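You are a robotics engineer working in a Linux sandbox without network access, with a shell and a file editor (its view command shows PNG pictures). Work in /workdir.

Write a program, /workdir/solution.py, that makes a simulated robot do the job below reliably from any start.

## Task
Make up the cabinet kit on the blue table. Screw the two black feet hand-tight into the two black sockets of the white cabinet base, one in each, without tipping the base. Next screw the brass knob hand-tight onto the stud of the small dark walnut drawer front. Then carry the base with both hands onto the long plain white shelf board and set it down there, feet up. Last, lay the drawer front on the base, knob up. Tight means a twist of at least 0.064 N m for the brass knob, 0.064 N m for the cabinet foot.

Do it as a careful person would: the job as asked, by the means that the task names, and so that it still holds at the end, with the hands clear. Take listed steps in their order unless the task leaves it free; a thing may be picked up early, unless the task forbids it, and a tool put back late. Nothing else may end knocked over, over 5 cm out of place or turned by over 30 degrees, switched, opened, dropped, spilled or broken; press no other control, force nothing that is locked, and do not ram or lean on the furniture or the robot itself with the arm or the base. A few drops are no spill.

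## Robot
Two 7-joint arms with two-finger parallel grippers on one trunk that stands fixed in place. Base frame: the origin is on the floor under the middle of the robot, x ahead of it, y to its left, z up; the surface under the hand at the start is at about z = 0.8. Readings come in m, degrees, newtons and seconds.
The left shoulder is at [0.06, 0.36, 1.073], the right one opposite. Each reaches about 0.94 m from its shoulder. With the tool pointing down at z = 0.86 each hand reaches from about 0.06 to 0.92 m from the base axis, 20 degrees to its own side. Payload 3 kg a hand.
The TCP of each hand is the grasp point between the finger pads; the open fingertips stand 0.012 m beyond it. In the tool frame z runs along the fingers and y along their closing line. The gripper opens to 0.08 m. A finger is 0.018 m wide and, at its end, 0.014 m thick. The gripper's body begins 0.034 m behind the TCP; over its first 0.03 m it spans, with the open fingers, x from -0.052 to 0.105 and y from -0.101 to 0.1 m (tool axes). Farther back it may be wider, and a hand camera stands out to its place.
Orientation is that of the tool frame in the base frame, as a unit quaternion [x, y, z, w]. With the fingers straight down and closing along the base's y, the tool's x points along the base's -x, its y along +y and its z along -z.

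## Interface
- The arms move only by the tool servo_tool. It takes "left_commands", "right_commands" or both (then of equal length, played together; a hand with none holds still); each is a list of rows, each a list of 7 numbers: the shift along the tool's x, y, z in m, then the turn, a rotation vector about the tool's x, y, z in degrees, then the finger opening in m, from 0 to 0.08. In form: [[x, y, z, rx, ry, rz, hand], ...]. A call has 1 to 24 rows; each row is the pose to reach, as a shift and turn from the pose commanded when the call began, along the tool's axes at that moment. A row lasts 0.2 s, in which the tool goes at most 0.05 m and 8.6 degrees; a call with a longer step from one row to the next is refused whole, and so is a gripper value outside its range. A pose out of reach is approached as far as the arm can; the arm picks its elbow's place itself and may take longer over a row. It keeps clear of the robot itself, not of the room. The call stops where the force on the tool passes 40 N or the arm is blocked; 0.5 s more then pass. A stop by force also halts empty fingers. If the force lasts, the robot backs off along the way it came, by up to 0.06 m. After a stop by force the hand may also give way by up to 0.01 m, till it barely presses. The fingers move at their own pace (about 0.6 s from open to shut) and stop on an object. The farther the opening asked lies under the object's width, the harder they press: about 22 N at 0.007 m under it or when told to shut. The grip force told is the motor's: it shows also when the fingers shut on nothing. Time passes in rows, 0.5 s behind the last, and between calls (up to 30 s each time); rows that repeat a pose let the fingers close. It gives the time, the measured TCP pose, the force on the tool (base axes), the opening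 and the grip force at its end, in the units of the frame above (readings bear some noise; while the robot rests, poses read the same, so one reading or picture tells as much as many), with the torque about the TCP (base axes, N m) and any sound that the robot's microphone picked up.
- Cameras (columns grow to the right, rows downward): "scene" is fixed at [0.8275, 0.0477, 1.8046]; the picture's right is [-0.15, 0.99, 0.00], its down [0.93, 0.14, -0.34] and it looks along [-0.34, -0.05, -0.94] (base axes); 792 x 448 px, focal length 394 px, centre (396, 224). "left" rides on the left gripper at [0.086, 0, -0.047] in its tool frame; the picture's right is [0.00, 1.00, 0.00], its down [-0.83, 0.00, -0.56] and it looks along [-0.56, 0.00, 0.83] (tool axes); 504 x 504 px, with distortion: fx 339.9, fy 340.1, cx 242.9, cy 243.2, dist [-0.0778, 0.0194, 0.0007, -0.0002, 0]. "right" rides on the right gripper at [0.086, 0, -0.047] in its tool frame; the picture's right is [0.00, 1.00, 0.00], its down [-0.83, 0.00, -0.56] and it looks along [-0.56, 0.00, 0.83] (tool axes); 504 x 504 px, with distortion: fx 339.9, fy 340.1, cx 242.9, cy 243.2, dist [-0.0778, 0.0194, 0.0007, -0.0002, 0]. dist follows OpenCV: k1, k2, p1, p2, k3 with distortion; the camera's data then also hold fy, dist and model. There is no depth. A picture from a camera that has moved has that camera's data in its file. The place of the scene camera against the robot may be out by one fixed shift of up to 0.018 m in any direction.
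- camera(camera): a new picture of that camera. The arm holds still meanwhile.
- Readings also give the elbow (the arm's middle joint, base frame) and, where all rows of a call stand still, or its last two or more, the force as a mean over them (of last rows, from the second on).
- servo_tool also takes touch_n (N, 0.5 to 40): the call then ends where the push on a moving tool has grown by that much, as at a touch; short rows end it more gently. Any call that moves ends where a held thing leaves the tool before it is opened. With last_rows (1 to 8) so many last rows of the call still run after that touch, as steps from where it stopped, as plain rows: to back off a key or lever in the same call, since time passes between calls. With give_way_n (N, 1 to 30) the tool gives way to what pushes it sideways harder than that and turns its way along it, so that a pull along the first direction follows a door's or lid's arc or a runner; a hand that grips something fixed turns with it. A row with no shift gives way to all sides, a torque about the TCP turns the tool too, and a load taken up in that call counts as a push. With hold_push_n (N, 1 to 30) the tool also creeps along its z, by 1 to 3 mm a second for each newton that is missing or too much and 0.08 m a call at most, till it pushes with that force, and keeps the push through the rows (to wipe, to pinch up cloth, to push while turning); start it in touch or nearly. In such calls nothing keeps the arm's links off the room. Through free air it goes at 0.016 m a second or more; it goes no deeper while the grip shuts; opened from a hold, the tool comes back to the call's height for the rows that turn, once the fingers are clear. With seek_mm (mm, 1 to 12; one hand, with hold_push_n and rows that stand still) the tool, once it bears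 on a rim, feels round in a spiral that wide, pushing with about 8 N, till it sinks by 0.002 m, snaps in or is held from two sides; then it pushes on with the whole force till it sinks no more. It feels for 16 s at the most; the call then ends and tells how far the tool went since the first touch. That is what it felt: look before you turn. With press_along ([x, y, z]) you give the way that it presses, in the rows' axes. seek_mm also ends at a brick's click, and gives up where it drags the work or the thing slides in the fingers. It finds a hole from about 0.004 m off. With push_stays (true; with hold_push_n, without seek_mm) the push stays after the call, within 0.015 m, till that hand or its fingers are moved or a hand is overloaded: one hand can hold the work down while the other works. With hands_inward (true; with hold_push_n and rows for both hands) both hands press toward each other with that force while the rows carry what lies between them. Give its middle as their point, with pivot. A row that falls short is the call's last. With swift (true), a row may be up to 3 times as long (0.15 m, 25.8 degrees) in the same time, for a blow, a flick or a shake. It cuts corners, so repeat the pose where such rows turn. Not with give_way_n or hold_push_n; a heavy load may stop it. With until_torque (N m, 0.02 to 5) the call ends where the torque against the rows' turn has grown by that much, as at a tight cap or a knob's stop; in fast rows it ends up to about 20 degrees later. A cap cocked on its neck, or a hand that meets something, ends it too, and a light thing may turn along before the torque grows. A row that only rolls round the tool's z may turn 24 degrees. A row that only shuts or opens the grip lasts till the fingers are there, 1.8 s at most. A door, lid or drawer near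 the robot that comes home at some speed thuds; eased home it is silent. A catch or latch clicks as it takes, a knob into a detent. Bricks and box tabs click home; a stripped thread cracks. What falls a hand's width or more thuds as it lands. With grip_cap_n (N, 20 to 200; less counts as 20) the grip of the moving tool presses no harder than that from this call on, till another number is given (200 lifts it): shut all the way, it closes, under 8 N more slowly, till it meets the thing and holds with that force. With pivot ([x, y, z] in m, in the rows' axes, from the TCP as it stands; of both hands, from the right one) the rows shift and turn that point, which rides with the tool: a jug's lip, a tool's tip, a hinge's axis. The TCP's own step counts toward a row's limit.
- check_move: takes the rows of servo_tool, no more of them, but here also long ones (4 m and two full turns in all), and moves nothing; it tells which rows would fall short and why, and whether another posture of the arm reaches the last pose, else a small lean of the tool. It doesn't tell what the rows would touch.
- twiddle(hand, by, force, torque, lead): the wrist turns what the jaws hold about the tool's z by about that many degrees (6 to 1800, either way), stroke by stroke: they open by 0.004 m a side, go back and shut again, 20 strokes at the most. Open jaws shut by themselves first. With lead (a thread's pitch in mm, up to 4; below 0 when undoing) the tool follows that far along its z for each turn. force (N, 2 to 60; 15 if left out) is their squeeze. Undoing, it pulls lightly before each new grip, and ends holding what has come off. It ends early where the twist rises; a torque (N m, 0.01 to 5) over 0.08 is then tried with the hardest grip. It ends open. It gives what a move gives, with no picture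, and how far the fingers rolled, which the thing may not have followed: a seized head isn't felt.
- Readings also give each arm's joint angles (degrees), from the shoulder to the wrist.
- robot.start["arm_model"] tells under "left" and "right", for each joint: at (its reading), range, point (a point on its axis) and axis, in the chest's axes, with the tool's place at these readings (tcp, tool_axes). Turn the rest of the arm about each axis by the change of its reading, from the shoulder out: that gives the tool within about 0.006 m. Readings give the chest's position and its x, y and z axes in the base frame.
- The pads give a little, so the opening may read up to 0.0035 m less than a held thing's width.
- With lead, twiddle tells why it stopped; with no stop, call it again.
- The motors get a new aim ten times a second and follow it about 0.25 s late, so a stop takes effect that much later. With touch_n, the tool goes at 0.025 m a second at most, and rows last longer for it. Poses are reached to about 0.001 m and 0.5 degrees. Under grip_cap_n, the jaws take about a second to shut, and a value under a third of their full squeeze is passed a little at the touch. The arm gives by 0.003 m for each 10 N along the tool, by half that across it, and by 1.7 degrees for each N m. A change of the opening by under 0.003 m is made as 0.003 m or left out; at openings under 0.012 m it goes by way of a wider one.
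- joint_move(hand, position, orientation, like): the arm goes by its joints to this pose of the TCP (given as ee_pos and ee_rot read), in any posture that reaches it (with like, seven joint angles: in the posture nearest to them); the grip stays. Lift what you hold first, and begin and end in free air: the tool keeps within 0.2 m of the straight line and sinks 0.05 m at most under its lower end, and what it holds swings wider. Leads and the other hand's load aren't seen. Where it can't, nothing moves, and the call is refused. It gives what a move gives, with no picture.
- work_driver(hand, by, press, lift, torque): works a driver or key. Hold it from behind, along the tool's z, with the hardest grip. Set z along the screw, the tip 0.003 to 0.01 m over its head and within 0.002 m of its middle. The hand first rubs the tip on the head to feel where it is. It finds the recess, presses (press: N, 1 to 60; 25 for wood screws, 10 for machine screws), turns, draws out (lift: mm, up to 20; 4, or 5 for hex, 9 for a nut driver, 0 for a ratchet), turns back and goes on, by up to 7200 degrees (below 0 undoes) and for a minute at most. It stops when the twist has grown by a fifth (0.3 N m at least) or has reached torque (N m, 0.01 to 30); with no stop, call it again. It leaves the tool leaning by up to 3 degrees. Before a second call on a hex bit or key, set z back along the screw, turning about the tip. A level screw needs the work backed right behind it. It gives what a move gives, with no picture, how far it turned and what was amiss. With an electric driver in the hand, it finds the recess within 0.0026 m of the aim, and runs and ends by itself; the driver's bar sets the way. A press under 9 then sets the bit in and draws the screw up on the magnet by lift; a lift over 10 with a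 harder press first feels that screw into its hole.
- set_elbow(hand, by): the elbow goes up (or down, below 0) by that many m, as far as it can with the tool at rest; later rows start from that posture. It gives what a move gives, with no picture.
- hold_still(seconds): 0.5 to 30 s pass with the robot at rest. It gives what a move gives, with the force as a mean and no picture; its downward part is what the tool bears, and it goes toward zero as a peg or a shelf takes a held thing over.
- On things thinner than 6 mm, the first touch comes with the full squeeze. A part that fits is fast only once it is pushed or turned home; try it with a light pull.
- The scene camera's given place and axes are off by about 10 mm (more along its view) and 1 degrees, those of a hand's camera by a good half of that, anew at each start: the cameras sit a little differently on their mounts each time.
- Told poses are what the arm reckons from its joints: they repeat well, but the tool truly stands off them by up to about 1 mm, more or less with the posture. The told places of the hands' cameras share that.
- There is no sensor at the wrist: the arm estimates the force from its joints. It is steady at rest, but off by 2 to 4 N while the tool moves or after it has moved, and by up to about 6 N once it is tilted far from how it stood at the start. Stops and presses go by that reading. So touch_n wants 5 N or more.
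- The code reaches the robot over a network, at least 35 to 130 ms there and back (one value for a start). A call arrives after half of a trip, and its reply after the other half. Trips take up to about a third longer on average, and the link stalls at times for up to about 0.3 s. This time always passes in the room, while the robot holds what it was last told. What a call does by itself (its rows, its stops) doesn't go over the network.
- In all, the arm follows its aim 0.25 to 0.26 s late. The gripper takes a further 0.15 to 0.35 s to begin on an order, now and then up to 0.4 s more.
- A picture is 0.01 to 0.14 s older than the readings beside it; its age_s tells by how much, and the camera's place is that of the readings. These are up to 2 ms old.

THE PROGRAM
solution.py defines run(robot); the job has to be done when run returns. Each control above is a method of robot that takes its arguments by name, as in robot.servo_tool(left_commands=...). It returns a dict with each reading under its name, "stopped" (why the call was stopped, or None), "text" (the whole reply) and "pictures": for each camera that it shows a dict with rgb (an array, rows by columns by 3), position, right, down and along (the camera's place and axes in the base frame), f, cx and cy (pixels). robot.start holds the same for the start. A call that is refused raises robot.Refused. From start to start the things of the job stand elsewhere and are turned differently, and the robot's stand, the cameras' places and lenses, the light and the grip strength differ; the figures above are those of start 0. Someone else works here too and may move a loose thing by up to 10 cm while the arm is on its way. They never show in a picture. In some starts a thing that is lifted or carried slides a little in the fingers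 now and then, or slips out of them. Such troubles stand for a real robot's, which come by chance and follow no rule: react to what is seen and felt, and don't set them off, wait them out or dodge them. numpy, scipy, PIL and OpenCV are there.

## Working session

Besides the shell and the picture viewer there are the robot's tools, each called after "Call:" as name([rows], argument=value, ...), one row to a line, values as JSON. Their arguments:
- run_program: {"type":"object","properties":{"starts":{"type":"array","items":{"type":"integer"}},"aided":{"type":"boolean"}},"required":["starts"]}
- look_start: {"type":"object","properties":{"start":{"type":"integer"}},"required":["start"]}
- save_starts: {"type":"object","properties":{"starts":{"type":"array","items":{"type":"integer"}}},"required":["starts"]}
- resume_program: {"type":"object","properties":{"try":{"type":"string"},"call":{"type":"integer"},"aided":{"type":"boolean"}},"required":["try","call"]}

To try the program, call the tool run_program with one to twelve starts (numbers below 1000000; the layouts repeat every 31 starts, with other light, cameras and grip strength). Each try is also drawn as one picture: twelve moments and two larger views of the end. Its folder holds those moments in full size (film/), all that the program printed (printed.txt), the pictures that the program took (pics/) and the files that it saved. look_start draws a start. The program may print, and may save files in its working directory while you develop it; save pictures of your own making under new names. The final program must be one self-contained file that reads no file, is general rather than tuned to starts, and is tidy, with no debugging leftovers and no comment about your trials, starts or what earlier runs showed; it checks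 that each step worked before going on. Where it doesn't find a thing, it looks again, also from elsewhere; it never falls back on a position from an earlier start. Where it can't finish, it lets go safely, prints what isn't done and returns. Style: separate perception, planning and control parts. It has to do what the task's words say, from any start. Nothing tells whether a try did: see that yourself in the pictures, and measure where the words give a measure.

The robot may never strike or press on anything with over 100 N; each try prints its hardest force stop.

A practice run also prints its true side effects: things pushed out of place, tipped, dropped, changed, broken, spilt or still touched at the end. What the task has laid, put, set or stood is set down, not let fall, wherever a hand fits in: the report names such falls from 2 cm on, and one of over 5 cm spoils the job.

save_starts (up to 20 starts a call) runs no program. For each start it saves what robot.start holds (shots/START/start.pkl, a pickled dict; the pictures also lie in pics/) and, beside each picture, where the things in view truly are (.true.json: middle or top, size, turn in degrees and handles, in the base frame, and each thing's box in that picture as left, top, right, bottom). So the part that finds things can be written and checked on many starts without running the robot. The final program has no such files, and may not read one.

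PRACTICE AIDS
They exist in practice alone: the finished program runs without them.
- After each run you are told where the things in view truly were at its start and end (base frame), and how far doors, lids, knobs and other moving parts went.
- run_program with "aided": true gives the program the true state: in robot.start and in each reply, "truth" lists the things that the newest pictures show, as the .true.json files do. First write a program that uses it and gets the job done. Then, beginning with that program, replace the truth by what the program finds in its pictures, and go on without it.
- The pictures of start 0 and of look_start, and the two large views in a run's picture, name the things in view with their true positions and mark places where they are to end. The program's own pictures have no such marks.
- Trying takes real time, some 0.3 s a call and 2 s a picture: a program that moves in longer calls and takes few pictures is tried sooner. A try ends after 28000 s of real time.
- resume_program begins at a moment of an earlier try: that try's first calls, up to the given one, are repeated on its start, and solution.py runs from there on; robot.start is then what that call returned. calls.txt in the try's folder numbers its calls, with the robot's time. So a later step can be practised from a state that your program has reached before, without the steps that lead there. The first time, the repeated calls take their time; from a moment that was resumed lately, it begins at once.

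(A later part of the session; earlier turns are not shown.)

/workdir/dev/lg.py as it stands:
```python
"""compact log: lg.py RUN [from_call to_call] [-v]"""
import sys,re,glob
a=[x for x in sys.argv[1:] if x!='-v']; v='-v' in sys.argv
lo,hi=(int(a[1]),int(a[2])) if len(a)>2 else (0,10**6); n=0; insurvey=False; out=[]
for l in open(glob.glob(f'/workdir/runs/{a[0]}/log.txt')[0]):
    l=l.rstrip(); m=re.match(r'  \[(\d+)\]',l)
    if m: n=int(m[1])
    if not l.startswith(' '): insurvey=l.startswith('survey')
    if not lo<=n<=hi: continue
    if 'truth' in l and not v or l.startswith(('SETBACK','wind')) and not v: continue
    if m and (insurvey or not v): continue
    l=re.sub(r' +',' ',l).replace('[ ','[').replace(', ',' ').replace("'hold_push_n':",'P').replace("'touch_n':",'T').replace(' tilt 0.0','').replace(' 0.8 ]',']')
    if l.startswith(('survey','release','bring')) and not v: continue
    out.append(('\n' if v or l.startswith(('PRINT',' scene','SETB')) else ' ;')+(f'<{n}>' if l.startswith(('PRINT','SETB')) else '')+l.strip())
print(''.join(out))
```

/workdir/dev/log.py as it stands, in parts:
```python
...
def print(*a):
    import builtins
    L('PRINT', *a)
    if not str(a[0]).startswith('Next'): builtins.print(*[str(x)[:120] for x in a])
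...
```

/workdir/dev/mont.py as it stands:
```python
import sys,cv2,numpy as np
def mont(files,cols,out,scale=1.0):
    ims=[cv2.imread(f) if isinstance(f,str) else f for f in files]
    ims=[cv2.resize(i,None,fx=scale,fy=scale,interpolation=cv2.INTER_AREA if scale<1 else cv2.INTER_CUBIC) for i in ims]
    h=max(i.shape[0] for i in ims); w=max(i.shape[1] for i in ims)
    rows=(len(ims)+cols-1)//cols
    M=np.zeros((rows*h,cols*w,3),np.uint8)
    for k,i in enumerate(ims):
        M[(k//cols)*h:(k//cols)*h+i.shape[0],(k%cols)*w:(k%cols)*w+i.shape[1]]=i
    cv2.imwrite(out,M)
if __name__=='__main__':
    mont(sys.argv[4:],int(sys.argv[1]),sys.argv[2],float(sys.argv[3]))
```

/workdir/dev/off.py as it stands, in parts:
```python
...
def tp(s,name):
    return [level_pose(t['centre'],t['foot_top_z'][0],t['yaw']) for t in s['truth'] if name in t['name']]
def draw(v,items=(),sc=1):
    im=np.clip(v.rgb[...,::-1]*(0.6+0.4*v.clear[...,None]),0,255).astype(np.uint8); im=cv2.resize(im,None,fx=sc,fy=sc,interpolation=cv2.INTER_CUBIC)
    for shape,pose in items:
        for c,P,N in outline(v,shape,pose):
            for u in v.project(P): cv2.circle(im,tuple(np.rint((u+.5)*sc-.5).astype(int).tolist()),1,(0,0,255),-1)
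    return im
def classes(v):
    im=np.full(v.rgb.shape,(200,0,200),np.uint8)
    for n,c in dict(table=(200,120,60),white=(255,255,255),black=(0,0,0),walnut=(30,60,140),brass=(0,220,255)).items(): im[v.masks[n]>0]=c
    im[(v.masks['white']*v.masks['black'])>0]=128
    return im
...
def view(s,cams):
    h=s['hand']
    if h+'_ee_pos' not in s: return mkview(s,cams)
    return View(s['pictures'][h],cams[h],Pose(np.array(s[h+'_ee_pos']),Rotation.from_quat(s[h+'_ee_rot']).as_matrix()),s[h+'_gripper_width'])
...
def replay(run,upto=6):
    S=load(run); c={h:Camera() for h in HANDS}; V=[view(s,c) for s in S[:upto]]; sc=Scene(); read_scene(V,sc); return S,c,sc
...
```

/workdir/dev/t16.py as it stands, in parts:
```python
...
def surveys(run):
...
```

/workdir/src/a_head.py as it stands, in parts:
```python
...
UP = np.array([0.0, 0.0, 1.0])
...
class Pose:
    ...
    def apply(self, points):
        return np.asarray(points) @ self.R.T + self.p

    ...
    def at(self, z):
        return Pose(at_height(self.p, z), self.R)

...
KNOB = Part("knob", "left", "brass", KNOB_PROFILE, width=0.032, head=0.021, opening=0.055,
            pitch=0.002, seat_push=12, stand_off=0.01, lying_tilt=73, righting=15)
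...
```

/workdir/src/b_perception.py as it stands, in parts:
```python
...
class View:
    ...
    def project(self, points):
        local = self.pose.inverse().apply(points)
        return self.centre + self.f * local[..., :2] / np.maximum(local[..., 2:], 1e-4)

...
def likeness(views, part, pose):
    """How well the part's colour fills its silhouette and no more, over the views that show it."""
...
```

Call:
run_program(starts=[32,34,35,37,38,39,40,41], aided=true)

```text
start 32: the program ran to its end; ended at 383 s after 185 calls; force stops 0; side effects: none; picture: runs/022_start32/film.png
truly, at the start (base frame, m): upturned cabinet base middle [0.75, 0.0, 0.815], turned -180.0 degrees; walnut drawer front middle [0.794, 0.313, 0.809], turned -164.0 degrees; white cabinet shelf middle [0.389, -0.003, 0.808], turned 83.0 degrees; brass knob middle [0.7, 0.2, 0.814], turned 90.0 degrees; cabinet foot middle [0.68, -0.2, 0.839], turned 90.0 degrees; meter power button middle [0.67, 0.415, 0.836], slid to -0.0 (shut 0.0, open 0.003); moisture meter middle [0.641, 0.415, 0.814], turned 90.0 degrees; nail batten middle [0.39, 0.42, 0.819], turned 92.0 degrees; cabinet foot middle [0.83, -0.2, 0.839], turned 90.0 degrees
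truly, at the end (base frame, m): upturned cabinet base middle [0.383, -0.052, 0.831], turned 84.0 degrees; walnut drawer front middle [0.384, -0.052, 0.843], turned 174.0 degrees; white cabinet shelf middle [0.389, -0.003, 0.808], turned 83.0 degrees; first nail middle [0.392, 0.36, 0.854], slid to 0.0 (shut 0.0, open 0.02); nail batten middle [0.39, 0.42, 0.819], turned 92.0 degrees; driver direction slider middle [0.561, 0.566, 0.853], slid to 0.01 (shut 0.0, open 0.02); meter power button middle [0.67, 0.415, 0.836], slid to -0.0 (shut 0.0, open 0.003); moisture meter middle [0.641, 0.415, 0.814], turned 90.0 degrees; cordless driver middle [0.58, 0.587, 0.83], turned 90.0 degrees; driver trigger middle [0.57, 0.605, 0.83], slid to -0.0 (shut 0.0, open 0.008); rubber mallet middle [0.305, 0.61, 0.829], turned -90.0 degrees; cordless driver battery middle [0.688, 0.57, 0.83], turned 90.0 degrees; fence lock lever middle [0.563, -0.715, 0.852], turned to -0.0 degrees (shut 0.0, open 70.0); cabinet foot middle [0.374, -0.142, 0.885], turned -77.0 degrees; table fence middle [0.585, -0.711, 0.82], slid to 0.0 (shut 0.0, open 0.42); cabinet foot middle [0.393, 0.037, 0.885], turned -170.0 degrees
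truly, parts that move: meter power button slides from 0 (shut) to 3 (open) mm: -0 at the start, -0 to -0 on the way, -0 at the end; first nail slides from 0 (shut) to 20 (open) mm: 0 at the start, 0 to 0 on the way, 0 at the end; third castor fork turns from 0 (shut) to 360 (open) degrees: 0 at the start, 0 to 0 on the way, 0 at the end; third castor wheel turns from 0 (shut) to 360 (open) degrees: -0 at the start, -0 to -0 on the way, -0 at the end; driver direction slider slides from 0 (shut) to 20 (open) mm: 10 at the start, 10 to 10 on the way, 10 at the end; driver trigger slides from 0 (shut) to 8 (open) mm: -0 at the start, -0 to -0 on the way, -0 at the end; fence lock lever turns from 0 (shut) to 70 (open) degrees: -0 at the start, -0 to -0 on the way, -0 at the end; table fence slides from 0 (shut) to 420 (open) mm: 0 at the start, 0 to 0 on the way, 0 at the end
The job is done.

start 34: the program ran to its end; ended at 377 s after 182 calls; force stops 0; side effects: none; picture: runs/022_start34/film.png
truly, at the start (base frame, m): upturned cabinet base middle [0.687, -0.13, 0.815], turned -177.0 degrees; walnut drawer front middle [0.791, 0.175, 0.809], turned 32.0 degrees; white cabinet shelf middle [0.35, -0.1, 0.808], turned 90.0 degrees; cabinet foot middle [0.63, -0.3, 0.839], turned 90.0 degrees; brass knob middle [0.65, 0.1, 0.814], turned 90.0 degrees; meter power button middle [0.62, 0.315, 0.836], slid to -0.0 (shut 0.0, open 0.003); cabinet foot middle [0.78, -0.3, 0.839], turned 90.0 degrees; moisture meter middle [0.591, 0.315, 0.814], turned 90.0 degrees; cordless driver battery middle [0.638, 0.47, 0.83], turned 90.0 degrees; driver direction slider middle [0.511, 0.466, 0.853], slid to 0.01 (shut 0.0, open 0.02); cordless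 driver middle [0.53, 0.487, 0.83], turned 90.0 degrees; nail batten middle [0.34, 0.32, 0.819], turned 92.0 degrees
truly, at the end (base frame, m): upturned cabinet base middle [0.35, -0.1, 0.831], turned 91.0 degrees; walnut drawer front middle [0.35, -0.101, 0.843], turned 1.0 degrees; white cabinet shelf middle [0.35, -0.1, 0.808], turned 90.0 degrees; driver direction slider middle [0.511, 0.466, 0.853], slid to 0.01 (shut 0.0, open 0.02); cordless driver middle [0.53, 0.487, 0.83], turned 90.0 degrees; driver trigger middle [0.52, 0.505, 0.83], slid to -0.0 (shut 0.0, open 0.008); meter power button middle [0.62, 0.315, 0.836], slid to -0.0 (shut 0.0, open 0.003); cordless driver battery middle [0.638, 0.47, 0.83], turned 90.0 degrees; moisture meter middle [0.591, 0.315, 0.814], turned 90.0 degrees; nail batten middle [0.34, 0.32, 0.819], turned 92.0 degrees; cabinet foot middle [0.352, -0.19, 0.885], turned -77.0 degrees; rubber mallet middle [0.255, 0.51, 0.829], turned -90.0 degrees; brass knob middle [0.35, -0.101, 0.866], turned -112.0 degrees; hammer middle [0.38, 0.62, 0.816], turned 90.0 degrees
truly, parts that move: meter power button slides from 0 (shut) to 3 (open) mm: -0 at the start, -0 to -0 on the way, -0 at the end; driver direction slider slides from 0 (shut) to 20 (open) mm: 10 at the start, 10 to 10 on the way, 10 at the end; first nail slides from 0 (shut) to 20 (open) mm: 0 at the start, 0 to 0 on the way, 0 at the end; second nail slides from 0 (shut) to 20 (open) mm: 0 at the start, 0 to 0 on the way, 0 at the end; driver trigger slides from 0 (shut) to 8 (open) mm: -0 at the start, -0 to -0 on the way, -0 at the end; third castor fork turns from 0 (shut) to 360 (open) degrees: 0 at the start, 0 to 0 on the way, 0 at the end; third castor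 wheel turns from 0 (shut) to 360 (open) degrees: -0 at the start, -0 to -0 on the way, -0 at the end; second castor wheel turns from 0 (shut) to 360 (open) degrees: -0 at the start, -0 to -0 on the way, -0 at the end
The job is done.

start 35: the program ran to its end; ended at 390 s after 183 calls; force stops 0; side effects: none; picture: runs/022_start35/film.png
truly, at the start (base frame, m): upturned cabinet base middle [0.719, -0.054, 0.815], turned 160.0 degrees; walnut drawer front middle [0.814, 0.229, 0.809], turned 65.0 degrees; white cabinet shelf middle [0.35, -0.05, 0.808], turned 90.0 degrees; cabinet foot middle [0.63, -0.25, 0.839], turned 90.0 degrees; brass knob middle [0.65, 0.15, 0.814], turned 90.0 degrees; cabinet foot middle [0.78, -0.25, 0.839], turned 90.0 degrees; meter power button middle [0.62, 0.365, 0.836], slid to -0.0 (shut 0.0, open 0.003); moisture meter middle [0.591, 0.365, 0.814], turned 90.0 degrees; nail batten middle [0.34, 0.37, 0.819], turned 92.0 degrees; cordless driver middle [0.53, 0.537, 0.83], turned 90.0 degrees
truly, at the end (base frame, m): upturned cabinet base middle [0.35, -0.081, 0.831], turned 91.0 degrees; walnut drawer front middle [0.35, -0.081, 0.843], turned 1.0 degrees; white cabinet shelf middle [0.35, -0.05, 0.808], turned 90.0 degrees; meter power button middle [0.62, 0.365, 0.836], slid to -0.0 (shut 0.0, open 0.003); cordless driver middle [0.53, 0.537, 0.83], turned 90.0 degrees; moisture meter middle [0.591, 0.365, 0.814], turned 90.0 degrees; nail batten middle [0.34, 0.37, 0.819], turned 92.0 degrees; cordless driver battery middle [0.638, 0.52, 0.83], turned 90.0 degrees; cabinet foot middle [0.351, -0.171, 0.885], turned -89.0 degrees; table fence middle [0.535, -0.761, 0.82], slid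 to 0.0 (shut 0.0, open 0.42); brass knob middle [0.35, -0.081, 0.866], turned -144.0 degrees
truly, parts that move: meter power button slides from 0 (shut) to 3 (open) mm: -0 at the start, -0 to -0 on the way, -0 at the end; first nail slides from 0 (shut) to 20 (open) mm: 0 at the start, 0 to 0 on the way, 0 at the end; third castor fork turns from 0 (shut) to 360 (open) degrees: 0 at the start, 0 to 0 on the way, 0 at the end; third castor wheel turns from 0 (shut) to 360 (open) degrees: -0 at the start, -0 to -0 on the way, -0 at the end; second castor fork turns from 0 (shut) to 360 (open) degrees: 0 at the start, 0 to 0 on the way, 0 at the end; second castor wheel turns from 0 (shut) to 360 (open) degrees: -0 at the start, -0 to -0 on the way, -0 at the end; table fence slides from 0 (shut) to 420 (open) mm: 0 at the start, 0 to 0 on the way, 0 at the end
The job is done.

start 37: the program ran to its end; ended at 444 s after 211 calls; force stops 0; side effects: none; picture: runs/022_start37/film.png
truly, at the start (base frame, m): upturned cabinet base middle [0.744, -0.122, 0.815], turned 10.0 degrees; walnut drawer front middle [0.853, 0.175, 0.809], turned 53.0 degrees; white cabinet shelf middle [0.4, -0.1, 0.808], turned 90.0 degrees; brass knob middle [0.7, 0.1, 0.814], turned 90.0 degrees; meter power button middle [0.67, 0.315, 0.836], slid to -0.0 (shut 0.0, open 0.003); cabinet foot middle [0.68, -0.3, 0.839], turned 90.0 degrees; moisture meter middle [0.641, 0.315, 0.814], turned 90.0 degrees; cabinet foot middle [0.83, -0.3, 0.839], turned 90.0 degrees; cordless driver battery middle [0.688, 0.47, 0.83], turned 90.0 degrees; driver direction slider middle [0.561, 0.466, 0.853], slid to 0.01 (shut 0.0, open 0.02); nail batten middle [0.39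, 0.32, 0.819], turned 92.0 degrees; cordless driver middle [0.58, 0.487, 0.83], turned 90.0 degrees; driver trigger middle [0.57, 0.505, 0.83], slid to -0.0 (shut 0.0, open 0.008)
truly, at the end (base frame, m): upturned cabinet base middle [0.4, -0.099, 0.831], turned -89.0 degrees; walnut drawer front middle [0.401, -0.098, 0.843], turned 1.0 degrees; white cabinet shelf middle [0.4, -0.1, 0.808], turned 90.0 degrees; driver direction slider middle [0.561, 0.466, 0.853], slid to 0.01 (shut 0.0, open 0.02); second nail middle [0.388, 0.38, 0.854], slid to 0.0 (shut 0.0, open 0.02); cordless driver middle [0.58, 0.487, 0.83], turned 90.0 degrees; driver trigger middle [0.57, 0.505, 0.83], slid to -0.0 (shut 0.0, open 0.008); first nail middle [0.392, 0.26, 0.854], slid to 0.0 (shut 0.0, open 0.02); nail batten middle [0.39, 0.32, 0.819], turned 92.0 degrees; driver chuck middle [0.525, 0.578, 0.83], turned to -0.0 degrees (shut 0.0, open 360.0); meter power button middle [0.67, 0.315, 0.836], slid to -0.0 (shut 0.0, open 0.003); moisture meter middle [0.641, 0.315, 0.814], turned 90.0 degrees; rubber mallet middle [0.305, 0.51, 0.829], turned -90.0 degrees; cordless driver battery middle [0.688, 0.47, 0.83], turned 90.0 degrees; cabinet foot middle [0.402, -0.189, 0.885], turned -93.0 degrees; brass knob middle [0.401, -0.098, 0.866], turned 35.0 degrees
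truly, parts that move: meter power button slides from 0 (shut) to 3 (open) mm: -0 at the start, -0 to -0 on the way, -0 at the end; driver direction slider slides from 0 (shut) to 20 (open) mm: 10 at the start, 10 to 10 on the way, 10 at the end; driver trigger slides from 0 (shut) to 8 (open) mm: -0 at the start, -0 to -0 on the way, -0 at the end; first nail slides from 0 (shut) to 20 (open) mm: 0 at the start, 0 to 0 on the way, 0 at the end; second nail slides from 0 (shut) to 20 (open) mm: 0 at the start, 0 to 0 on the way, 0 at the end; driver chuck turns from 0 (shut) to 360 (open) degrees: -0 at the start, -0 to -0 on the way, -0 at the end; third castor fork turns from 0 (shut) to 360 (open) degrees: 0 at the start, 0 to 0 on the way, 0 at the end; tape cover turns from 0 (shut) to 100 (open) degrees: -0 at the start, -0 to -0 on the way, -0 at the end
Setback: the drawer front is not where it was
The job is done.

start 38: the program ran to its end; ended at 383 s after 182 calls; force stops 0; side effects: none; picture: runs/022_start38/film.png
truly, at the start (base frame, m): upturned cabinet base middle [0.7, -0.05, 0.815], turned -180.0 degrees; walnut drawer front middle [0.769, 0.258, 0.809], turned -173.0 degrees; white cabinet shelf middle [0.35, -0.05, 0.808], turned 90.0 degrees; cabinet foot middle [0.63, -0.25, 0.839], turned 90.0 degrees; brass knob middle [0.65, 0.15, 0.814], turned 90.0 degrees; cabinet foot middle [0.78, -0.25, 0.839], turned 90.0 degrees; meter power button middle [0.62, 0.365, 0.836], slid to -0.0 (shut 0.0, open 0.003); moisture meter middle [0.591, 0.365, 0.814], turned 90.0 degrees; nail batten middle [0.34, 0.37, 0.819], turned 92.0 degrees
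truly, at the end (base frame, m): upturned cabinet base middle [0.35, -0.081, 0.831], turned 92.0 degrees; walnut drawer front middle [0.35, -0.08, 0.843], turned -179.0 degrees; white cabinet shelf middle [0.35, -0.05, 0.808], turned 90.0 degrees; driver direction slider middle [0.511, 0.516, 0.853], slid to 0.01 (shut 0.0, open 0.02); meter power button middle [0.62, 0.365, 0.836], slid to -0.0 (shut 0.0, open 0.003); cordless driver middle [0.53, 0.537, 0.83], turned 90.0 degrees; moisture meter middle [0.591, 0.365, 0.814], turned 90.0 degrees; nail batten middle [0.34, 0.37, 0.819], turned 92.0 degrees; cordless driver battery middle [0.638, 0.52, 0.83], turned 90.0 degrees; cabinet foot middle [0.353, -0.171, 0.885], turned -75.0 degrees; rubber mallet middle [0.255, 0.56, 0.829], turned -90.0 degrees; table fence middle [0.535, -0.761, 0.82], slid to 0.0 (shut 0.0, open 0.42); brass knob middle [0.35, -0.08, 0.866], turned -85.0 degrees
truly, parts that move: meter power button slides from 0 (shut) to 3 (open) mm: -0 at the start, -0 to -0 on the way, -0 at the end; first nail slides from 0 (shut) to 20 (open) mm: 0 at the start, 0 to 0 on the way, 0 at the end; third castor fork turns from 0 (shut) to 360 (open) degrees: 0 at the start, 0 to 0 on the way, 0 at the end; third castor wheel turns from 0 (shut) to 360 (open) degrees: -0 at the start, -0 to -0 on the way, -0 at the end; second castor fork turns from 0 (shut) to 360 (open) degrees: 0 at the start, 0 to 0 on the way, 0 at the end; second castor wheel turns from 0 (shut) to 360 (open) degrees: -0 at the start, -0 to -0 on the way, -0 at the end; driver direction slider slides from 0 (shut) to 20 (open) mm: 10 at the start, 10 to 10 on the way, 10 at the end; table fence slides from 0 (shut) to 420 (open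) mm: 0 at the start, 0 to 0 on the way, 0 at the end
The job is done.

start 39: the program ran to its end; ended at 386 s after 184 calls; force stops 0; side effects: none; picture: runs/022_start39/film.png
truly, at the start (base frame, m): upturned cabinet base middle [0.7, -0.1, 0.815], turned 180.0 degrees; walnut drawer front middle [0.772, 0.14, 0.809], turned -173.0 degrees; white cabinet shelf middle [0.35, -0.1, 0.808], turned 90.0 degrees; brass knob middle [0.65, 0.1, 0.814], turned 90.0 degrees; meter power button middle [0.62, 0.315, 0.836], slid to -0.0 (shut 0.0, open 0.003); moisture meter middle [0.591, 0.315, 0.814], turned 90.0 degrees; cabinet foot middle [0.63, -0.3, 0.839], turned 90.0 degrees; cordless driver battery middle [0.638, 0.47, 0.83], turned 90.0 degrees; cabinet foot middle [0.78, -0.3, 0.839], turned 90.0 degrees; nail batten middle [0.34, 0.32, 0.819], turned 92.0 degrees; cordless driver middle [0.53, 0.487, 0.83], turned 90.0 degrees
truly, at the end (base frame, m): upturned cabinet base middle [0.35, -0.099, 0.831], turned 91.0 degrees; walnut drawer front middle [0.351, -0.099, 0.843], turned -179.0 degrees; white cabinet shelf middle [0.35, -0.1, 0.808], turned 90.0 degrees; driver direction slider middle [0.511, 0.466, 0.853], slid to 0.01 (shut 0.0, open 0.02); cordless driver middle [0.53, 0.487, 0.83], turned 90.0 degrees; driver trigger middle [0.52, 0.505, 0.83], slid to -0.0 (shut 0.0, open 0.008); meter power button middle [0.62, 0.315, 0.836], slid to -0.0 (shut 0.0, open 0.003); cordless driver battery middle [0.638, 0.47, 0.83], turned 90.0 degrees; moisture meter middle [0.591, 0.315, 0.814], turned 90.0 degrees; driver chuck middle [0.475, 0.578, 0.83], turned to -0.0 degrees (shut 0.0, open 360.0); nail batten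 middle [0.34, 0.32, 0.819], turned 92.0 degrees; cabinet foot middle [0.352, -0.189, 0.885], turned -87.0 degrees; rubber mallet middle [0.255, 0.51, 0.829], turned -90.0 degrees; printer power button middle [0.62, 0.712, 0.848], slid to -0.0 (shut 0.0, open 0.003); tape cover middle [0.545, 0.74, 0.857], turned to -0.0 degrees (shut 0.0, open 100.0); brass knob middle [0.351, -0.099, 0.866], turned -69.0 degrees
truly, parts that move: meter power button slides from 0 (shut) to 3 (open) mm: -0 at the start, -0 to -0 on the way, -0 at the end; first nail slides from 0 (shut) to 20 (open) mm: 0 at the start, 0 to 0 on the way, 0 at the end; second nail slides from 0 (shut) to 20 (open) mm: 0 at the start, 0 to 0 on the way, 0 at the end; driver direction slider slides from 0 (shut) to 20 (open) mm: 10 at the start, 10 to 10 on the way, 10 at the end; driver chuck turns from 0 (shut) to 360 (open) degrees: -0 at the start, -0 to -0 on the way, -0 at the end; printer power button slides from 0 (shut) to 3 (open) mm: -0 at the start, -0 to -0 on the way, -0 at the end; tape cover turns from 0 (shut) to 100 (open) degrees: -0 at the start, -0 to -0 on the way, -0 at the end; third castor fork turns from 0 (shut) to 360 (open) degrees: 0 at the start, 0 to 0 on the way, 0 at the end
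The job is done.

start 40: the program ran to its end; ended at 408 s after 186 calls; force stops 0; side effects: none; picture: runs/022_start40/film.png
truly, at the start (base frame, m): upturned cabinet base middle [0.7, 0.0, 0.815], turned -180.0 degrees; walnut drawer front middle [0.79, 0.268, 0.809], turned -65.0 degrees; white cabinet shelf middle [0.309, -0.002, 0.808], turned 89.0 degrees; brass knob middle [0.65, 0.2, 0.814], turned 90.0 degrees; cabinet foot middle [0.63, -0.2, 0.839], turned 90.0 degrees; meter power button middle [0.62, 0.415, 0.836], slid to -0.0 (shut 0.0, open 0.003); moisture meter middle [0.591, 0.415, 0.814], turned 90.0 degrees; cabinet foot middle [0.78, -0.2, 0.839], turned 90.0 degrees; nail batten middle [0.34, 0.42, 0.819], turned 92.0 degrees; driver direction slider middle [0.511, 0.566, 0.853], slid to 0.01 (shut 0.0, open 0.02); cordless driver middle [0.53, 0.587, 0.83], turned 90.0 degrees; driver trigger middle [0.52, 0.605, 0.83], slid to -0.0 (shut 0.0, open 0.008)
truly, at the end (base frame, m): upturned cabinet base middle [0.317, -0.103, 0.831], turned 90.0 degrees; walnut drawer front middle [0.318, -0.104, 0.843], turned 180.0 degrees; white cabinet shelf middle [0.309, -0.002, 0.808], turned 89.0 degrees; meter power button middle [0.62, 0.415, 0.836], slid to -0.0 (shut 0.0, open 0.003); driver direction slider middle [0.511, 0.566, 0.853], slid to 0.01 (shut 0.0, open 0.02); moisture meter middle [0.591, 0.415, 0.814], turned 90.0 degrees; nail batten middle [0.34, 0.42, 0.819], turned 92.0 degrees; cordless driver middle [0.53, 0.587, 0.83], turned 90.0 degrees; driver trigger middle [0.52, 0.605, 0.83], slid to -0.0 (shut 0.0, open 0.008); fence lock lever middle [0.513, -0.715, 0.852], turned to -0.0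 degrees (shut 0.0, open 70.0); cabinet foot middle [0.317, -0.193, 0.885], turned -88.0 degrees; rubber mallet middle [0.255, 0.61, 0.829], turned -90.0 degrees; table fence middle [0.535, -0.711, 0.82], slid to 0.0 (shut 0.0, open 0.42); brass knob middle [0.318, -0.104, 0.866], turned 173.0 degrees
truly, parts that move: meter power button slides from 0 (shut) to 3 (open) mm: -0 at the start, -0 to -0 on the way, -0 at the end; driver direction slider slides from 0 (shut) to 20 (open) mm: 10 at the start, 10 to 10 on the way, 10 at the end; driver trigger slides from 0 (shut) to 8 (open) mm: -0 at the start, -0 to -0 on the way, -0 at the end; first nail slides from 0 (shut) to 20 (open) mm: 0 at the start, 0 to 0 on the way, 0 at the end; third castor fork turns from 0 (shut) to 360 (open) degrees: 0 at the start, 0 to 0 on the way, 0 at the end; third castor wheel turns from 0 (shut) to 360 (open) degrees: -0 at the start, -0 to -0 on the way, -0 at the end; second castor fork turns from 0 (shut) to 360 (open) degrees: 0 at the start, 0 to 0 on the way, 0 at the end; table fence slides from 0 (shut) to 420 (open) mm: 0 at the start, 0 to 0 on the way, 0 at the end
The job is done.

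start 41: the program ran to its end; ended at 396 s after 180 calls; force stops 0; side effects: none; picture: runs/022_start41/film.png
truly, at the start (base frame, m): upturned cabinet base middle [0.7, -0.05, 0.815], turned -180.0 degrees; walnut drawer front middle [0.767, 0.258, 0.809], turned 10.0 degrees; white cabinet shelf middle [0.35, -0.05, 0.808], turned 90.0 degrees; brass knob middle [0.65, 0.15, 0.814], turned 90.0 degrees; cabinet foot middle [0.63, -0.25, 0.839], turned 90.0 degrees; meter power button middle [0.62, 0.365, 0.836], slid to -0.0 (shut 0.0, open 0.003); moisture meter middle [0.591, 0.365, 0.814], turned 90.0 degrees; cabinet foot middle [0.78, -0.25, 0.839], turned 90.0 degrees; nail batten middle [0.34, 0.37, 0.819], turned 92.0 degrees; driver direction slider middle [0.511, 0.516, 0.853], slid to 0.01 (shut 0.0, open 0.02); cordless driver middle [0.53, 0.537, 0.83], turned 90.0 degrees; cordless driver battery middle [0.638, 0.52, 0.83], turned 90.0 degrees
truly, at the end (base frame, m): upturned cabinet base middle [0.35, -0.08, 0.831], turned 91.0 degrees; walnut drawer front middle [0.35, -0.08, 0.843], turned 1.0 degrees; white cabinet shelf middle [0.35, -0.05, 0.808], turned 90.0 degrees; meter power button middle [0.62, 0.365, 0.836], slid to -0.0 (shut 0.0, open 0.003); cordless driver middle [0.53, 0.537, 0.83], turned 90.0 degrees; moisture meter middle [0.591, 0.365, 0.814], turned 90.0 degrees; nail batten middle [0.34, 0.37, 0.819], turned 92.0 degrees; cordless driver battery middle [0.638, 0.52, 0.83], turned 90.0 degrees; cabinet foot middle [0.353, -0.17, 0.885], turned -78.0 degrees; rubber mallet middle [0.255, 0.56, 0.829], turned -90.0 degrees; fence lock lever middle [0.513, -0.765, 0.852], turned to -0.0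 degrees (shut 0.0, open 70.0); table fence middle [0.535, -0.761, 0.82], slid to 0.0 (shut 0.0, open 0.42); brass knob middle [0.35, -0.08, 0.866], turned -87.0 degrees; printer power button middle [0.62, 0.762, 0.848], slid to -0.0 (shut 0.0, open 0.003)
truly, parts that move: meter power button slides from 0 (shut) to 3 (open) mm: -0 at the start, -0 to -0 on the way, -0 at the end; driver direction slider slides from 0 (shut) to 20 (open) mm: 10 at the start, 10 to 10 on the way, 10 at the end; first nail slides from 0 (shut) to 20 (open) mm: 0 at the start, 0 to 0 on the way, 0 at the end; driver trigger slides from 0 (shut) to 8 (open) mm: -0 at the start, -0 to -0 on the way, -0 at the end; driver chuck turns from 0 (shut) to 360 (open) degrees: -0 at the start, -0 to -0 on the way, -0 at the end; third castor fork turns from 0 (shut) to 360 (open) degrees: 0 at the start, 0 to 0 on the way, 0 at the end; printer power button slides from 0 (shut) to 3 (open) mm: -0 at the start, -0 to -0 on the way, -0 at the end; third castor wheel turns from 0 (shut) to 360 (open) degrees: -0 at the start, -0 to -0 on the way, -0 at the end
The job is done.
```

```bash
cd /workdir/dev && python3 st.py 022 && grep -h " rel " ../runs/022*/log.txt | tr '\n' ' '; python3 t17.py 022 2>&1 | tail -12
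```

```text
022_start32 t4.4 0 0! SWING -4 6 t4.9 -0 1 7 t3.0 3 -0 2 6 CARRY LAY_F t-0.4 | min foot 0.57 knob 0.54 like 0.8  
022_start34 t4.5 0 0 7 SWING -5 7 t4.2 -0 1 7 held[-0.2,-0.4,-0.0]/2.1 t2.9 3 0 5 CARRY LAY_F t-0.4 | min foot 0.62 knob 0.52 like 0.69 tilt 1
022_start35 t4.3 0 0 5 SWING -6 5! t4.7 0 0 6 held[-0.7,0.6,-0.0]/1.4 t2.9 2 0 5 CARRY LAY_F t0.9 | min foot 0.59 socket 0.73 knob 0.6 like 0.79  
022_start37 t4.6 1 -0! SWING -21 6! t4.3 -0 0! DRAG <95 AGAIN FAILED drawer front 0.32 [ 5.7  7.5 -0.1]> <95 Setback: the drawer front is not where it was> t2.7 4 0 3 CARRY SWING -1 7 CARRY LAY_F t-0.1 | min foot 0.56 knob 0.56 like 0.6  
022_start38 t4.4 0 0 6 SWING -4 6 t5.1 0 -0 6 t3.0 3 -0 4 CARRY LAY_F t0.3 | min foot 0.58 knob 0.64 like 0.72 tilt 1
022_start39 t4.8 0 -0 6 SWING -14 7 t4.3 0 2 7 t2.8 3 0 1 4 CARRY LAY_F t0.5 | min foot 0.6 base 0.73 knob 0.58 like 0.64 tilt 1
022_start40 t4.4 0 0 5 SWING -3 6 t4.6 -1 1 7 held[-0.5,0.4,0.0]/1.5 t3.0 2 0 6! CARRY LAY_F t0.2 | min foot 0.56 knob 0.55 like 0.79  
022_start41 t4.7 0 0! SWING -6 5! t4.4 1 -0 6 t3.1 2 0 6 CARRY LAY_F t0.3 | min foot 0.61 base 0.74 knob 0.59 like 0.8 tilt 1
    rel [254, 90]     rel [254, 352]     rel [161, 254]     rel [256]     rel [256, 85]     rel [256, 0]     rel [168, 256]     rel [113]     rel [231, 65]     rel [231, 10]     rel [180, 231]     rel [145]     rel [85, 280]     rel [84, 195]     rel [4, 84]     rel [326]     rel [85, 5]     rel [252, 84]     rel [252, 358]     rel [167, 252]     rel [266]     rel [250, 84]     rel [250, 9]     rel [178, 250]     rel [250]     rel [253, 85]     rel [253, 8]     rel [178, 252]     rel [7]     rel [252, 90]     rel [252, 1]     rel [169, 251]     rel [88] foot 16 seat xy, mid xy, tilt xy, dz
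 [ 0.59 -0.48 -0.31 -0.43  0.38  0.2  -0.68] 
 [0.7  0.61 0.88 0.73 0.24 0.38 0.37]
knob 8 seat xy, mid xy, tilt xy, dz
 [-0.17 -0.41 -0.08  0.03  0.99 -0.01 -0.25] 
 [0.71 0.39 0.93 0.28 0.64 0.43 1.17]
```

View /workdir/runs/022_start37/film.png

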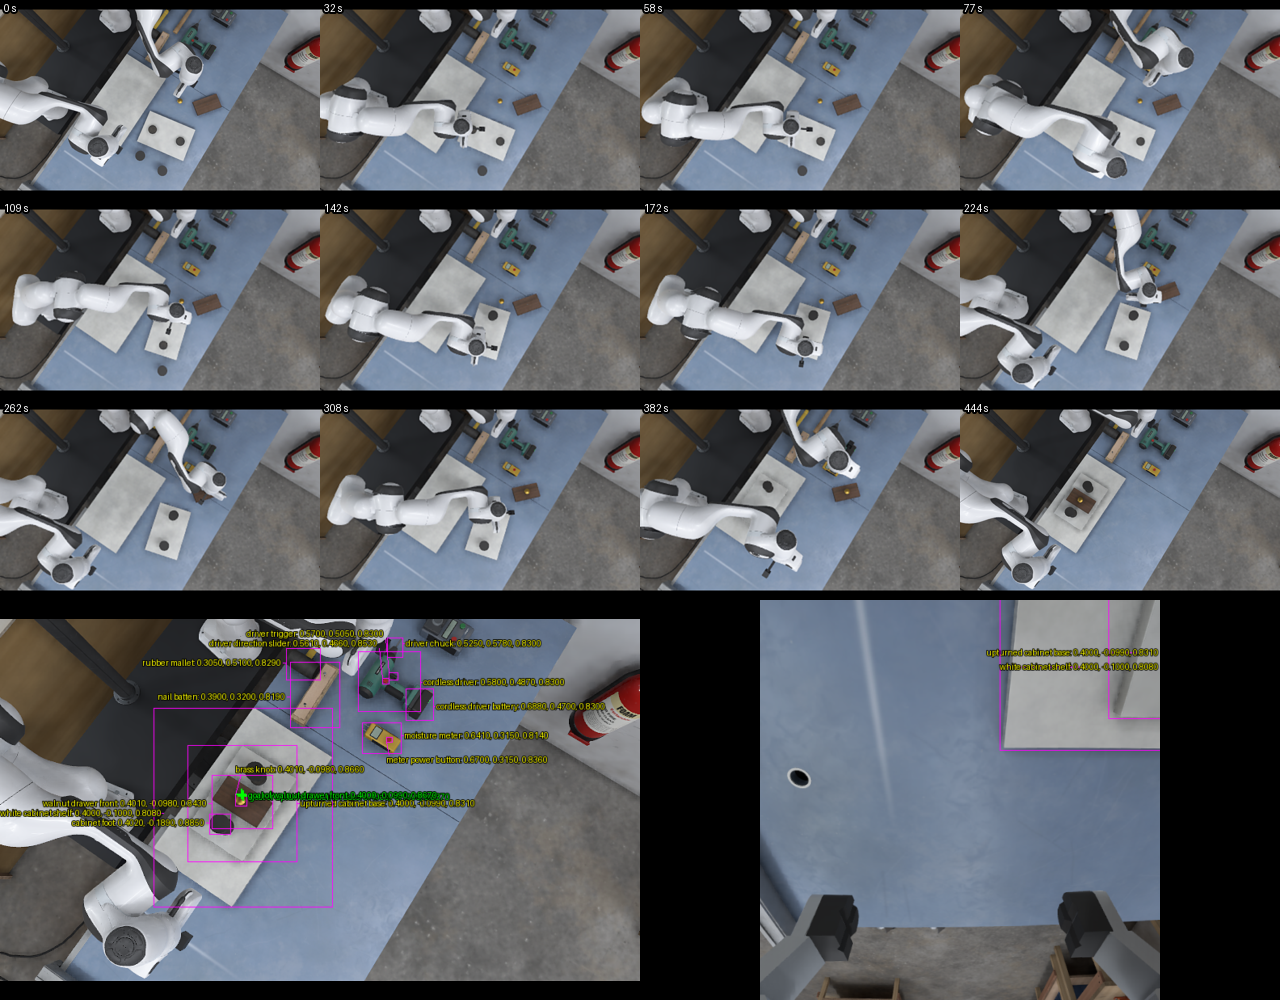

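```bash
cd /workdir/dev && python3 lg.py 022_start37 84 106 | cut -c1-330; grep -n "truth base.* [1-9]$" ../runs/022*/log.txt | cut -c1-120; grep -h "scene" ../runs/022_start3[479]/log.txt | grep -o "| \(foot\|knob\)[^|]*" | awk '$NF<0.75'
```

```text
scene [] 5.5 s | shelf [0.4004 -0.099] 89.9 | base [0.739 -0.0906] -74.8 | drawer front [0.8533 0.1738] 52.8 | knob [0.71 0.1048] tilt 0 like 0.60
<93>PRINT Next: screw in a knob of the drawer front. ;fit_part drawer front ;arrange drawer front ;drag drawer front left ;AGAIN FAILED drawer front 0.32 [5.7 7.5 -0.1]
<95>PRINT Setback: the drawer front is not where it was ;let_go
scene [] 5.9 s | shelf [0.4006 -0.0989] 89.9 | base [0.7391 -0.0904] -74.7 | drawer front [0.8052 0.236] 52.6 | knob [0.7098 0.1051] tilt 0 like 0.61
<104>PRINT Next: screw in a knob of the drawer front. ;fit_part drawer front ;take left knob ;again knob 0.9 dz 1.0 err [-0.1 0.1]
../runs/022_start32/log.txt:319:      truth base [0.707, -0.01, 0.828] 74.0 1
../runs/022_start32/log.txt:339:      truth base [0.521, -0.034, 0.85] 79.0 1
../runs/022_start34/log.txt:112:      truth base [0.682, -0.098, 0.817] 96.0 1
../runs/022_start34/log.txt:327:      truth base [0.686, -0.099, 0.829] 80.0 1
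../runs/022_start35/log.txt:315:      truth base [0.71, -0.054, 0.829] 92.0 1
../runs/022_start37/log.txt:381:      truth base [0.714, -0.088, 0.83] -99.0 1
../runs/022_start38/log.txt:112:      truth base [0.687, -0.05, 0.817] 94.0 1
../runs/022_start38/log.txt:319:      truth base [0.688, -0.049, 0.829] 81.0 1
../runs/022_start39/log.txt:112:      truth base [0.692, -0.097, 0.817] 105.0 1
../runs/022_start39/log.txt:334:      truth base [0.695, -0.098, 0.828] 89.0 1
../runs/022_start39/log.txt:350:      truth base [0.547, -0.097, 0.85] 90.0 1
../runs/022_start40/log.txt:324:      truth base [0.699, -0.013, 0.83] 90.0 1
../runs/022_start40/log.txt:336:      truth base [0.604, -0.035, 0.851] 89.0 1
../runs/022_start40/log.txt:340:      truth base [0.556, -0.046, 0.851] 89.0 1
../runs/022_start40/log.txt:344:      truth base [0.509, -0.057, 0.851] 89.0 1
../runs/022_start40/log.txt:364:      truth base [0.317, -0.102, 0.84] 89.0 1
../runs/022_start41/log.txt:106:      truth base [0.692, -0.05, 0.817] 95.0 1
../runs/022_start41/log.txt:110:      truth base [0.692, -0.049, 0.817] 95.0 1
../runs/022_start41/log.txt:320:      truth base [0.693, -0.049, 0.83] 83.0 1
../runs/022_start41/log.txt:340:      truth base [0.498, -0.066, 0.851] 87.0 1
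../runs/022_start41/log.txt:352:      truth base [0.351, -0.079, 0.851] 90.0 1
| knob [0.6506 0.1004 0.8   ] tilt 0 like 0.69
| knob [0.7097 0.1051 0.8   ] tilt 0 like 0.61
| knob [0.71   0.1048 0.8   ] tilt 0 like 0.60
| knob [0.7098 0.1051 0.8   ] tilt 0 like 0.61
| knob [0.6497 0.1006 0.8   ] tilt 0 like 0.64
```

```bash
cd /workdir/dev && cat off.py t16.py
```

```text
import sys,pickle,time,glob; sys.path.insert(0,'/workdir/dev')
import numpy as np
np.set_printoptions(precision=4,suppress=True,linewidth=170)
for f in sorted(glob.glob('/workdir/src/[a-e]_*.py')): exec(compile(open(f).read(),f,'exec'))
from mont import mont
CAMT=Pose(np.array([0.0858,0,-0.0478]),np.array([[0,1,0],[-0.8268,0,-0.5625],[-0.5625,0,0.8268]]).T)
def mkview(s,cams,opening=0.08):
    h=list(s['pictures'])[0]; p=s['pictures'][h]
    told=Pose(np.array(p['position']),Rotation.from_matrix(np.array([p['right'],p['down'],p['along']]).T).as_matrix())
    return View(p,cams[h],told@CAMT.inverse(),s.get(h+'_gripper_width',opening))
def tp(s,name):
    return [level_pose(t['centre'],t['foot_top_z'][0],t['yaw']) for t in s['truth'] if name in t['name']]
def draw(v,items=(),sc=1):
    im=np.clip(v.rgb[...,::-1]*(0.6+0.4*v.clear[...,None]),0,255).astype(np.uint8); im=cv2.resize(im,None,fx=sc,fy=sc,interpolation=cv2.INTER_CUBIC)
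    for shape,pose in items:
        for c,P,N in outline(v,shape,pose):
            for u in v.project(P): cv2.circle(im,tuple(np.rint((u+.5)*sc-.5).astype(int).tolist()),1,(0,0,255),-1)
    return im
def classes(v):
    im=np.full(v.rgb.shape,(200,0,200),np.uint8)
    for n,c in dict(table=(200,120,60),white=(255,255,255),black=(0,0,0),walnut=(30,60,140),brass=(0,220,255)).items(): im[v.masks[n]>0]=c
    im[(v.masks['white']*v.masks['black'])>0]=128
    return im
def load(run):
    S=pickle.load(open(glob.glob(f'/workdir/runs/{run}/shots.pkl')[0],'rb'))
    for s in S:
        for h,p in s['pictures'].items():
            s['hand']=h
            if p['rgb'].ndim<3: p['rgb']=cv2.imdecode(p['rgb'],1)
    return S
def view(s,cams):
    h=s['hand']
    if h+'_ee_pos' not in s: return mkview(s,cams)
    return View(s['pictures'][h],cams[h],Pose(np.array(s[h+'_ee_pos']),Rotation.from_quat(s[h+'_ee_rot']).as_matrix()),s[h+'_gripper_width'])
def relief_im(sc,extra=()):
    r=sc.relief(); im=cv2.applyColorMap(((r-0.8)/0.125*255).clip(0,255).astype(np.uint8),cv2.COLORMAP_VIRIDIS); im=cv2.resize(im,None,fx=2,fy=2,interpolation=cv2.INTER_NEAREST)
    for pts,col in extra:
        for p in np.reshape(pts,(-1,3)): cv2.circle(im,(int((p[1]-MAP_Y[0])/CELL*2+1),int((p[0]-MAP_X[0])/CELL*2+1)),1,col,-1)
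    return im
def report(sc,S):
    T={}
    for s in S:
        for t in s['truth']: T[(t['name'],tuple(t['centre']))]=t
    out=[]
    for b,p in sc.poses.items():
        t=[t for t in T.values() if b.name in t['name']]
        out.append(f"{b.name} {((p.p[:2]-t[-1]['centre'][:2])*1000).round(1)} {wrap(p.yaw-t[-1]['yaw'],180):.1f} z{p.p[2]:.3f}" if t else f"{b.name} {p.p} {p.yaw:.1f} tilt {p.tilt:.1f}")
    for part,ps in sc.loose.items():
        for p in ps:
            c=p.apply(UP*part.profile[-1][1]/2); ts=[t for t in T.values() if part.name in t['name']]
            out.append(f"{part.name} {((c-min(ts,key=lambda t:apart(t['centre'],c))['centre'])*1000).round(1) if ts else c} tilt {p.tilt:.0f}")
    print(' | '.join(out))
def replay(run,upto=6):
    S=load(run); c={h:Camera() for h in HANDS}; V=[view(s,c) for s in S[:upto]]; sc=Scene(); read_scene(V,sc); return S,c,sc
def truths(s,*names):
    return [(t['name'].split()[-1],t['centre'],t['yaw'],t.get('tilt'),t.get('foot_top_z')) for t in s['truth'] if any(n in t['name'] for n in names) and 'yaw' in t]
def drawfit(v,shape,pose,span=2.5,sc=1):
    im=draw(v,sc=sc)
    for c,P,N in outline(v,shape,pose):
        o=edge_offsets(v,c,P,N,span)
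        for u,e in zip(v.project(P),o): cv2.circle(im,tuple(np.rint((u+.5)*sc-.5).astype(int).tolist()),2,(0,255,0) if abs(e)<.7*span else (0,0,255),-1)
    return im
from off import *
# read_scene on all surveys of a run, following the log
import re
def surveys(run):
    out=[];cur=None
    for l in open(f'/workdir/runs/{run}/log.txt'):
        if l.startswith('survey'): cur=[]
        m=re.search(r'shot (\d+)',l)
        if m and cur is not None: cur.append(int(m[1]))
        if l.startswith('  scene'): out.append((list(cur),l.count('| foot'),l.count('| knob')))
        if l.startswith('PRINT'): cur=None
    return out
if __name__=='__main__':
  for run,first in (('020_start0',1),('020_start2',0)):
    S,c,sc=replay(run)
    for idx,nf,nk in surveys(run)[1:]:
        sc.fitted[BASE]=[first,1-first][:2-nf]; sc.fitted[FRONT]=[0][:1-nk]
        V=[view(S[i],c) for i in idx]; t=time.time(); m=read_scene(V,sc); print(idx[0],[x.name for x in m],round(time.time()-t,1),[round(fit(V,sc.shape(b),p,FLAT)[1],2) for b,p in sc.poses.items()],round(fit(V,sc.shape(BASE),sc.poses[BASE].turned(UP*180,sc.poses[BASE].p),FLAT)[1],2),end=' '); report(Scene(sc.poses),[S[i] for i in idx])
```

```bash
cd /workdir/dev && sed -n 98,128p ../runs/022_start41/log.txt | cut -c1-200; echo; grep -n "truth knob\|^swing\|truth base" ../runs/022_start37/log.txt | head -24
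```

```text
  [43] shot 16 right
    again foot 0.61 dz -0.3 err [-1.4  0.4] 
  [44] t 100.3 12 {'touch_n': 10} r [0.6059, -0.0507, 0.9017] roll 145/141 lean 0.3 F [-1.2, 0.4, 1.2] Tz -0.09 w 0.08  
      truth foot [0.607, -0.049, 0.869] -72.0 0
  [45] t 102.1 1  r [0.6057, -0.0505, 0.902] roll 145/141 lean 0.2 F [-0.1, 0.3, 0.7] Tz -0.14 w 0.0561  
      truth base [0.691, -0.045, 0.815] 113.0 0
      truth foot [0.655, 0.037, 0.869] -139.0 0
  [46] t 108.2 24  r [0.654, 0.0383, 0.9006] roll 69/69 lean 0.3 F [-1.4, -1.7, -0.2] Tz -0.01 w 0.0555  
      truth base [0.692, -0.05, 0.817] 95.0 1
      truth foot [0.683, 0.039, 0.871] -156.0 1
  [47] t 110.8 6  r [0.6825, 0.0399, 0.9028] roll 52/54 lean 0.4 F [-0.1, 0.3, -1.6] Tz -0.06 w 0.0555  
tighten base 1
      truth base [0.692, -0.049, 0.817] 95.0 1
      truth foot [0.684, 0.04, 0.872] -156.0 1
  [48] shot 17 right
    again base 0.75 dz 1.6 err [-0.4  1.7] 0.6
    turned -5.8 Tz -0.06
wind base 1 7 5
      truth base [0.685, -0.05, 0.815] 91.0 0
      truth foot [0.684, 0.04, 0.869] -161.0 0
  [49] t 112.6 3 {'hold_push_n': 5} r [0.6834, 0.0415, 0.9005] roll 46/48 lean 0.4 F [-0.5, -0.7, 2.8] Tz 0.78 w 0.0555  
  [50] shot 18 right
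    again base 0.82 dz -0.7 err [-0.3  1.8] -0.6
    turned 5.2 Tz 0.78
    rel [252, 1]
release
      truth base [0.684, -0.05, 0.815] 90.0 0
  [51] t 114.9 1  r [0.682, 0.0415, 0.8952] roll 45/47 lean 0.3 F [0.7, -0.8, 0.4] Tz 0.11 w 0.08  
  [52] t 116.1 3  r [0.6819, 0.041, 0.9498] roll 45/46 lean 0.2 F [-0.7, 0.5, -0.8] Tz 0.18 w 0.08  
survey
  [53] t 121.5 24  l [0.5008, 0.2004, 1.2208] roll 61/64 lean 34.1 F [-1.4, 0.0, -1.6] Tz 0.01 w 0.08 r [0.4998, -0.2401, 1.2203] roll -57/-57 lean 33.9 F [1.2, -1.1, -1.2] Tz 0.01 w 0.08  

5:      truth base [0.744, -0.122, 0.815] 10.0 0
10:      truth knob [0.7, 0.1, 0.814] 90.0 0
46:      truth base [0.745, -0.12, 0.815] 10.0 0
49:      truth base [0.746, -0.121, 0.815] 10.0 0
55:      truth base [0.746, -0.12, 0.815] 10.0 0
92:swing 1
100:      truth knob [0.704, 0.103, 0.816] 97.0 6
101:      truth base [0.748, -0.082, 0.815] -41.0 0
104:      truth knob [0.709, 0.104, 0.814] 115.0 0
105:      truth base [0.745, -0.091, 0.815] -68.0 0
113:      truth base [0.736, -0.093, 0.815] -75.0 0
120:      truth base [0.736, -0.094, 0.815] -75.0 0
164:      truth base [0.737, -0.092, 0.815] -74.0 0
168:      truth base [0.738, -0.093, 0.815] -74.0 0
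174:      truth base [0.737, -0.091, 0.815] -74.0 0
179:      truth base [0.738, -0.092, 0.815] -74.0 0
191:      truth base [0.738, -0.091, 0.815] -75.0 0
244:      truth knob [0.71, 0.104, 0.815] 114.0 0
248:      truth knob [0.798, 0.237, 0.843] -107.0 0
250:      truth knob [0.806, 0.247, 0.843] -94.0 0
252:      truth knob [0.806, 0.248, 0.846] -93.0 0
259:      truth knob [0.805, 0.237, 0.846] -93.0 0
261:      truth knob [0.805, 0.237, 0.835] -93.0 0
265:      truth knob [0.804, 0.239, 0.835] 123.0 0
```

```bash
cd /workdir/dev && cat > t18.py <<'E'
from t16 import *
ims=[]
for run,k in (('022_start37',2),('022_start39',2),('022_start34',2)):
    S,c,sc=replay(run)
    for kk in (0,k):
        idx=surveys(run)[kk][0]
        V=[view(S[i],c) for i in idx]
        kn=[p for i in idx for p in tp(S[i],'knob')][-1]; kn=kn.at(0.8)
        sh=[]
        for v in V:
            u=v.project(kn.apply(UP*0.015)).astype(int)
            if 0<u[0]<504 and 0<u[1]<504:
                sh.append(round(likeness([v],KNOB,kn)*1.2,2))
                if kk:
                  for im in (draw(v),classes(v)):
                    im=np.pad(im,((40,40),(40,40),(0,0)))[u[1]:u[1]+80,u[0]:u[0]+80]; ims.append(cv2.resize(im,None,fx=2,fy=2,interpolation=cv2.INTER_NEAREST))
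        print(run,kk,sh,likeness(V,KNOB,kn))
n=8; ims+= [ims[0]*0]*(-len(ims)%n)
cv2.imwrite('m.png',np.vstack([np.hstack(ims[i:i+n]) for i in range(0,len(ims),n)]))
E
python3 t18.py
```

```text
022_start37 0 [0.0, np.float32(0.8), np.float32(0.86), 0.0, np.float32(0.85), np.float32(0.77)] 0.78072786
022_start37 2 [np.float32(0.79), 0.0, np.float32(0.82), np.float32(0.86), np.float32(0.01)] 0.5924121
022_start39 0 [np.float32(0.85), np.float32(0.86), np.float32(0.89), np.float32(0.83), np.float32(0.81)] 0.81484044
022_start39 2 [np.float32(0.86), 0.0, np.float32(0.88), np.float32(0.84), np.float32(0.11)] 0.6424038
022_start34 0 [0.0, np.float32(0.86), np.float32(0.86), np.float32(0.85), np.float32(0.84)] 0.81219685
022_start34 2 [np.float32(0.85), 0.0, np.float32(0.87), np.float32(0.86), np.float32(0.26)] 0.6751276
```

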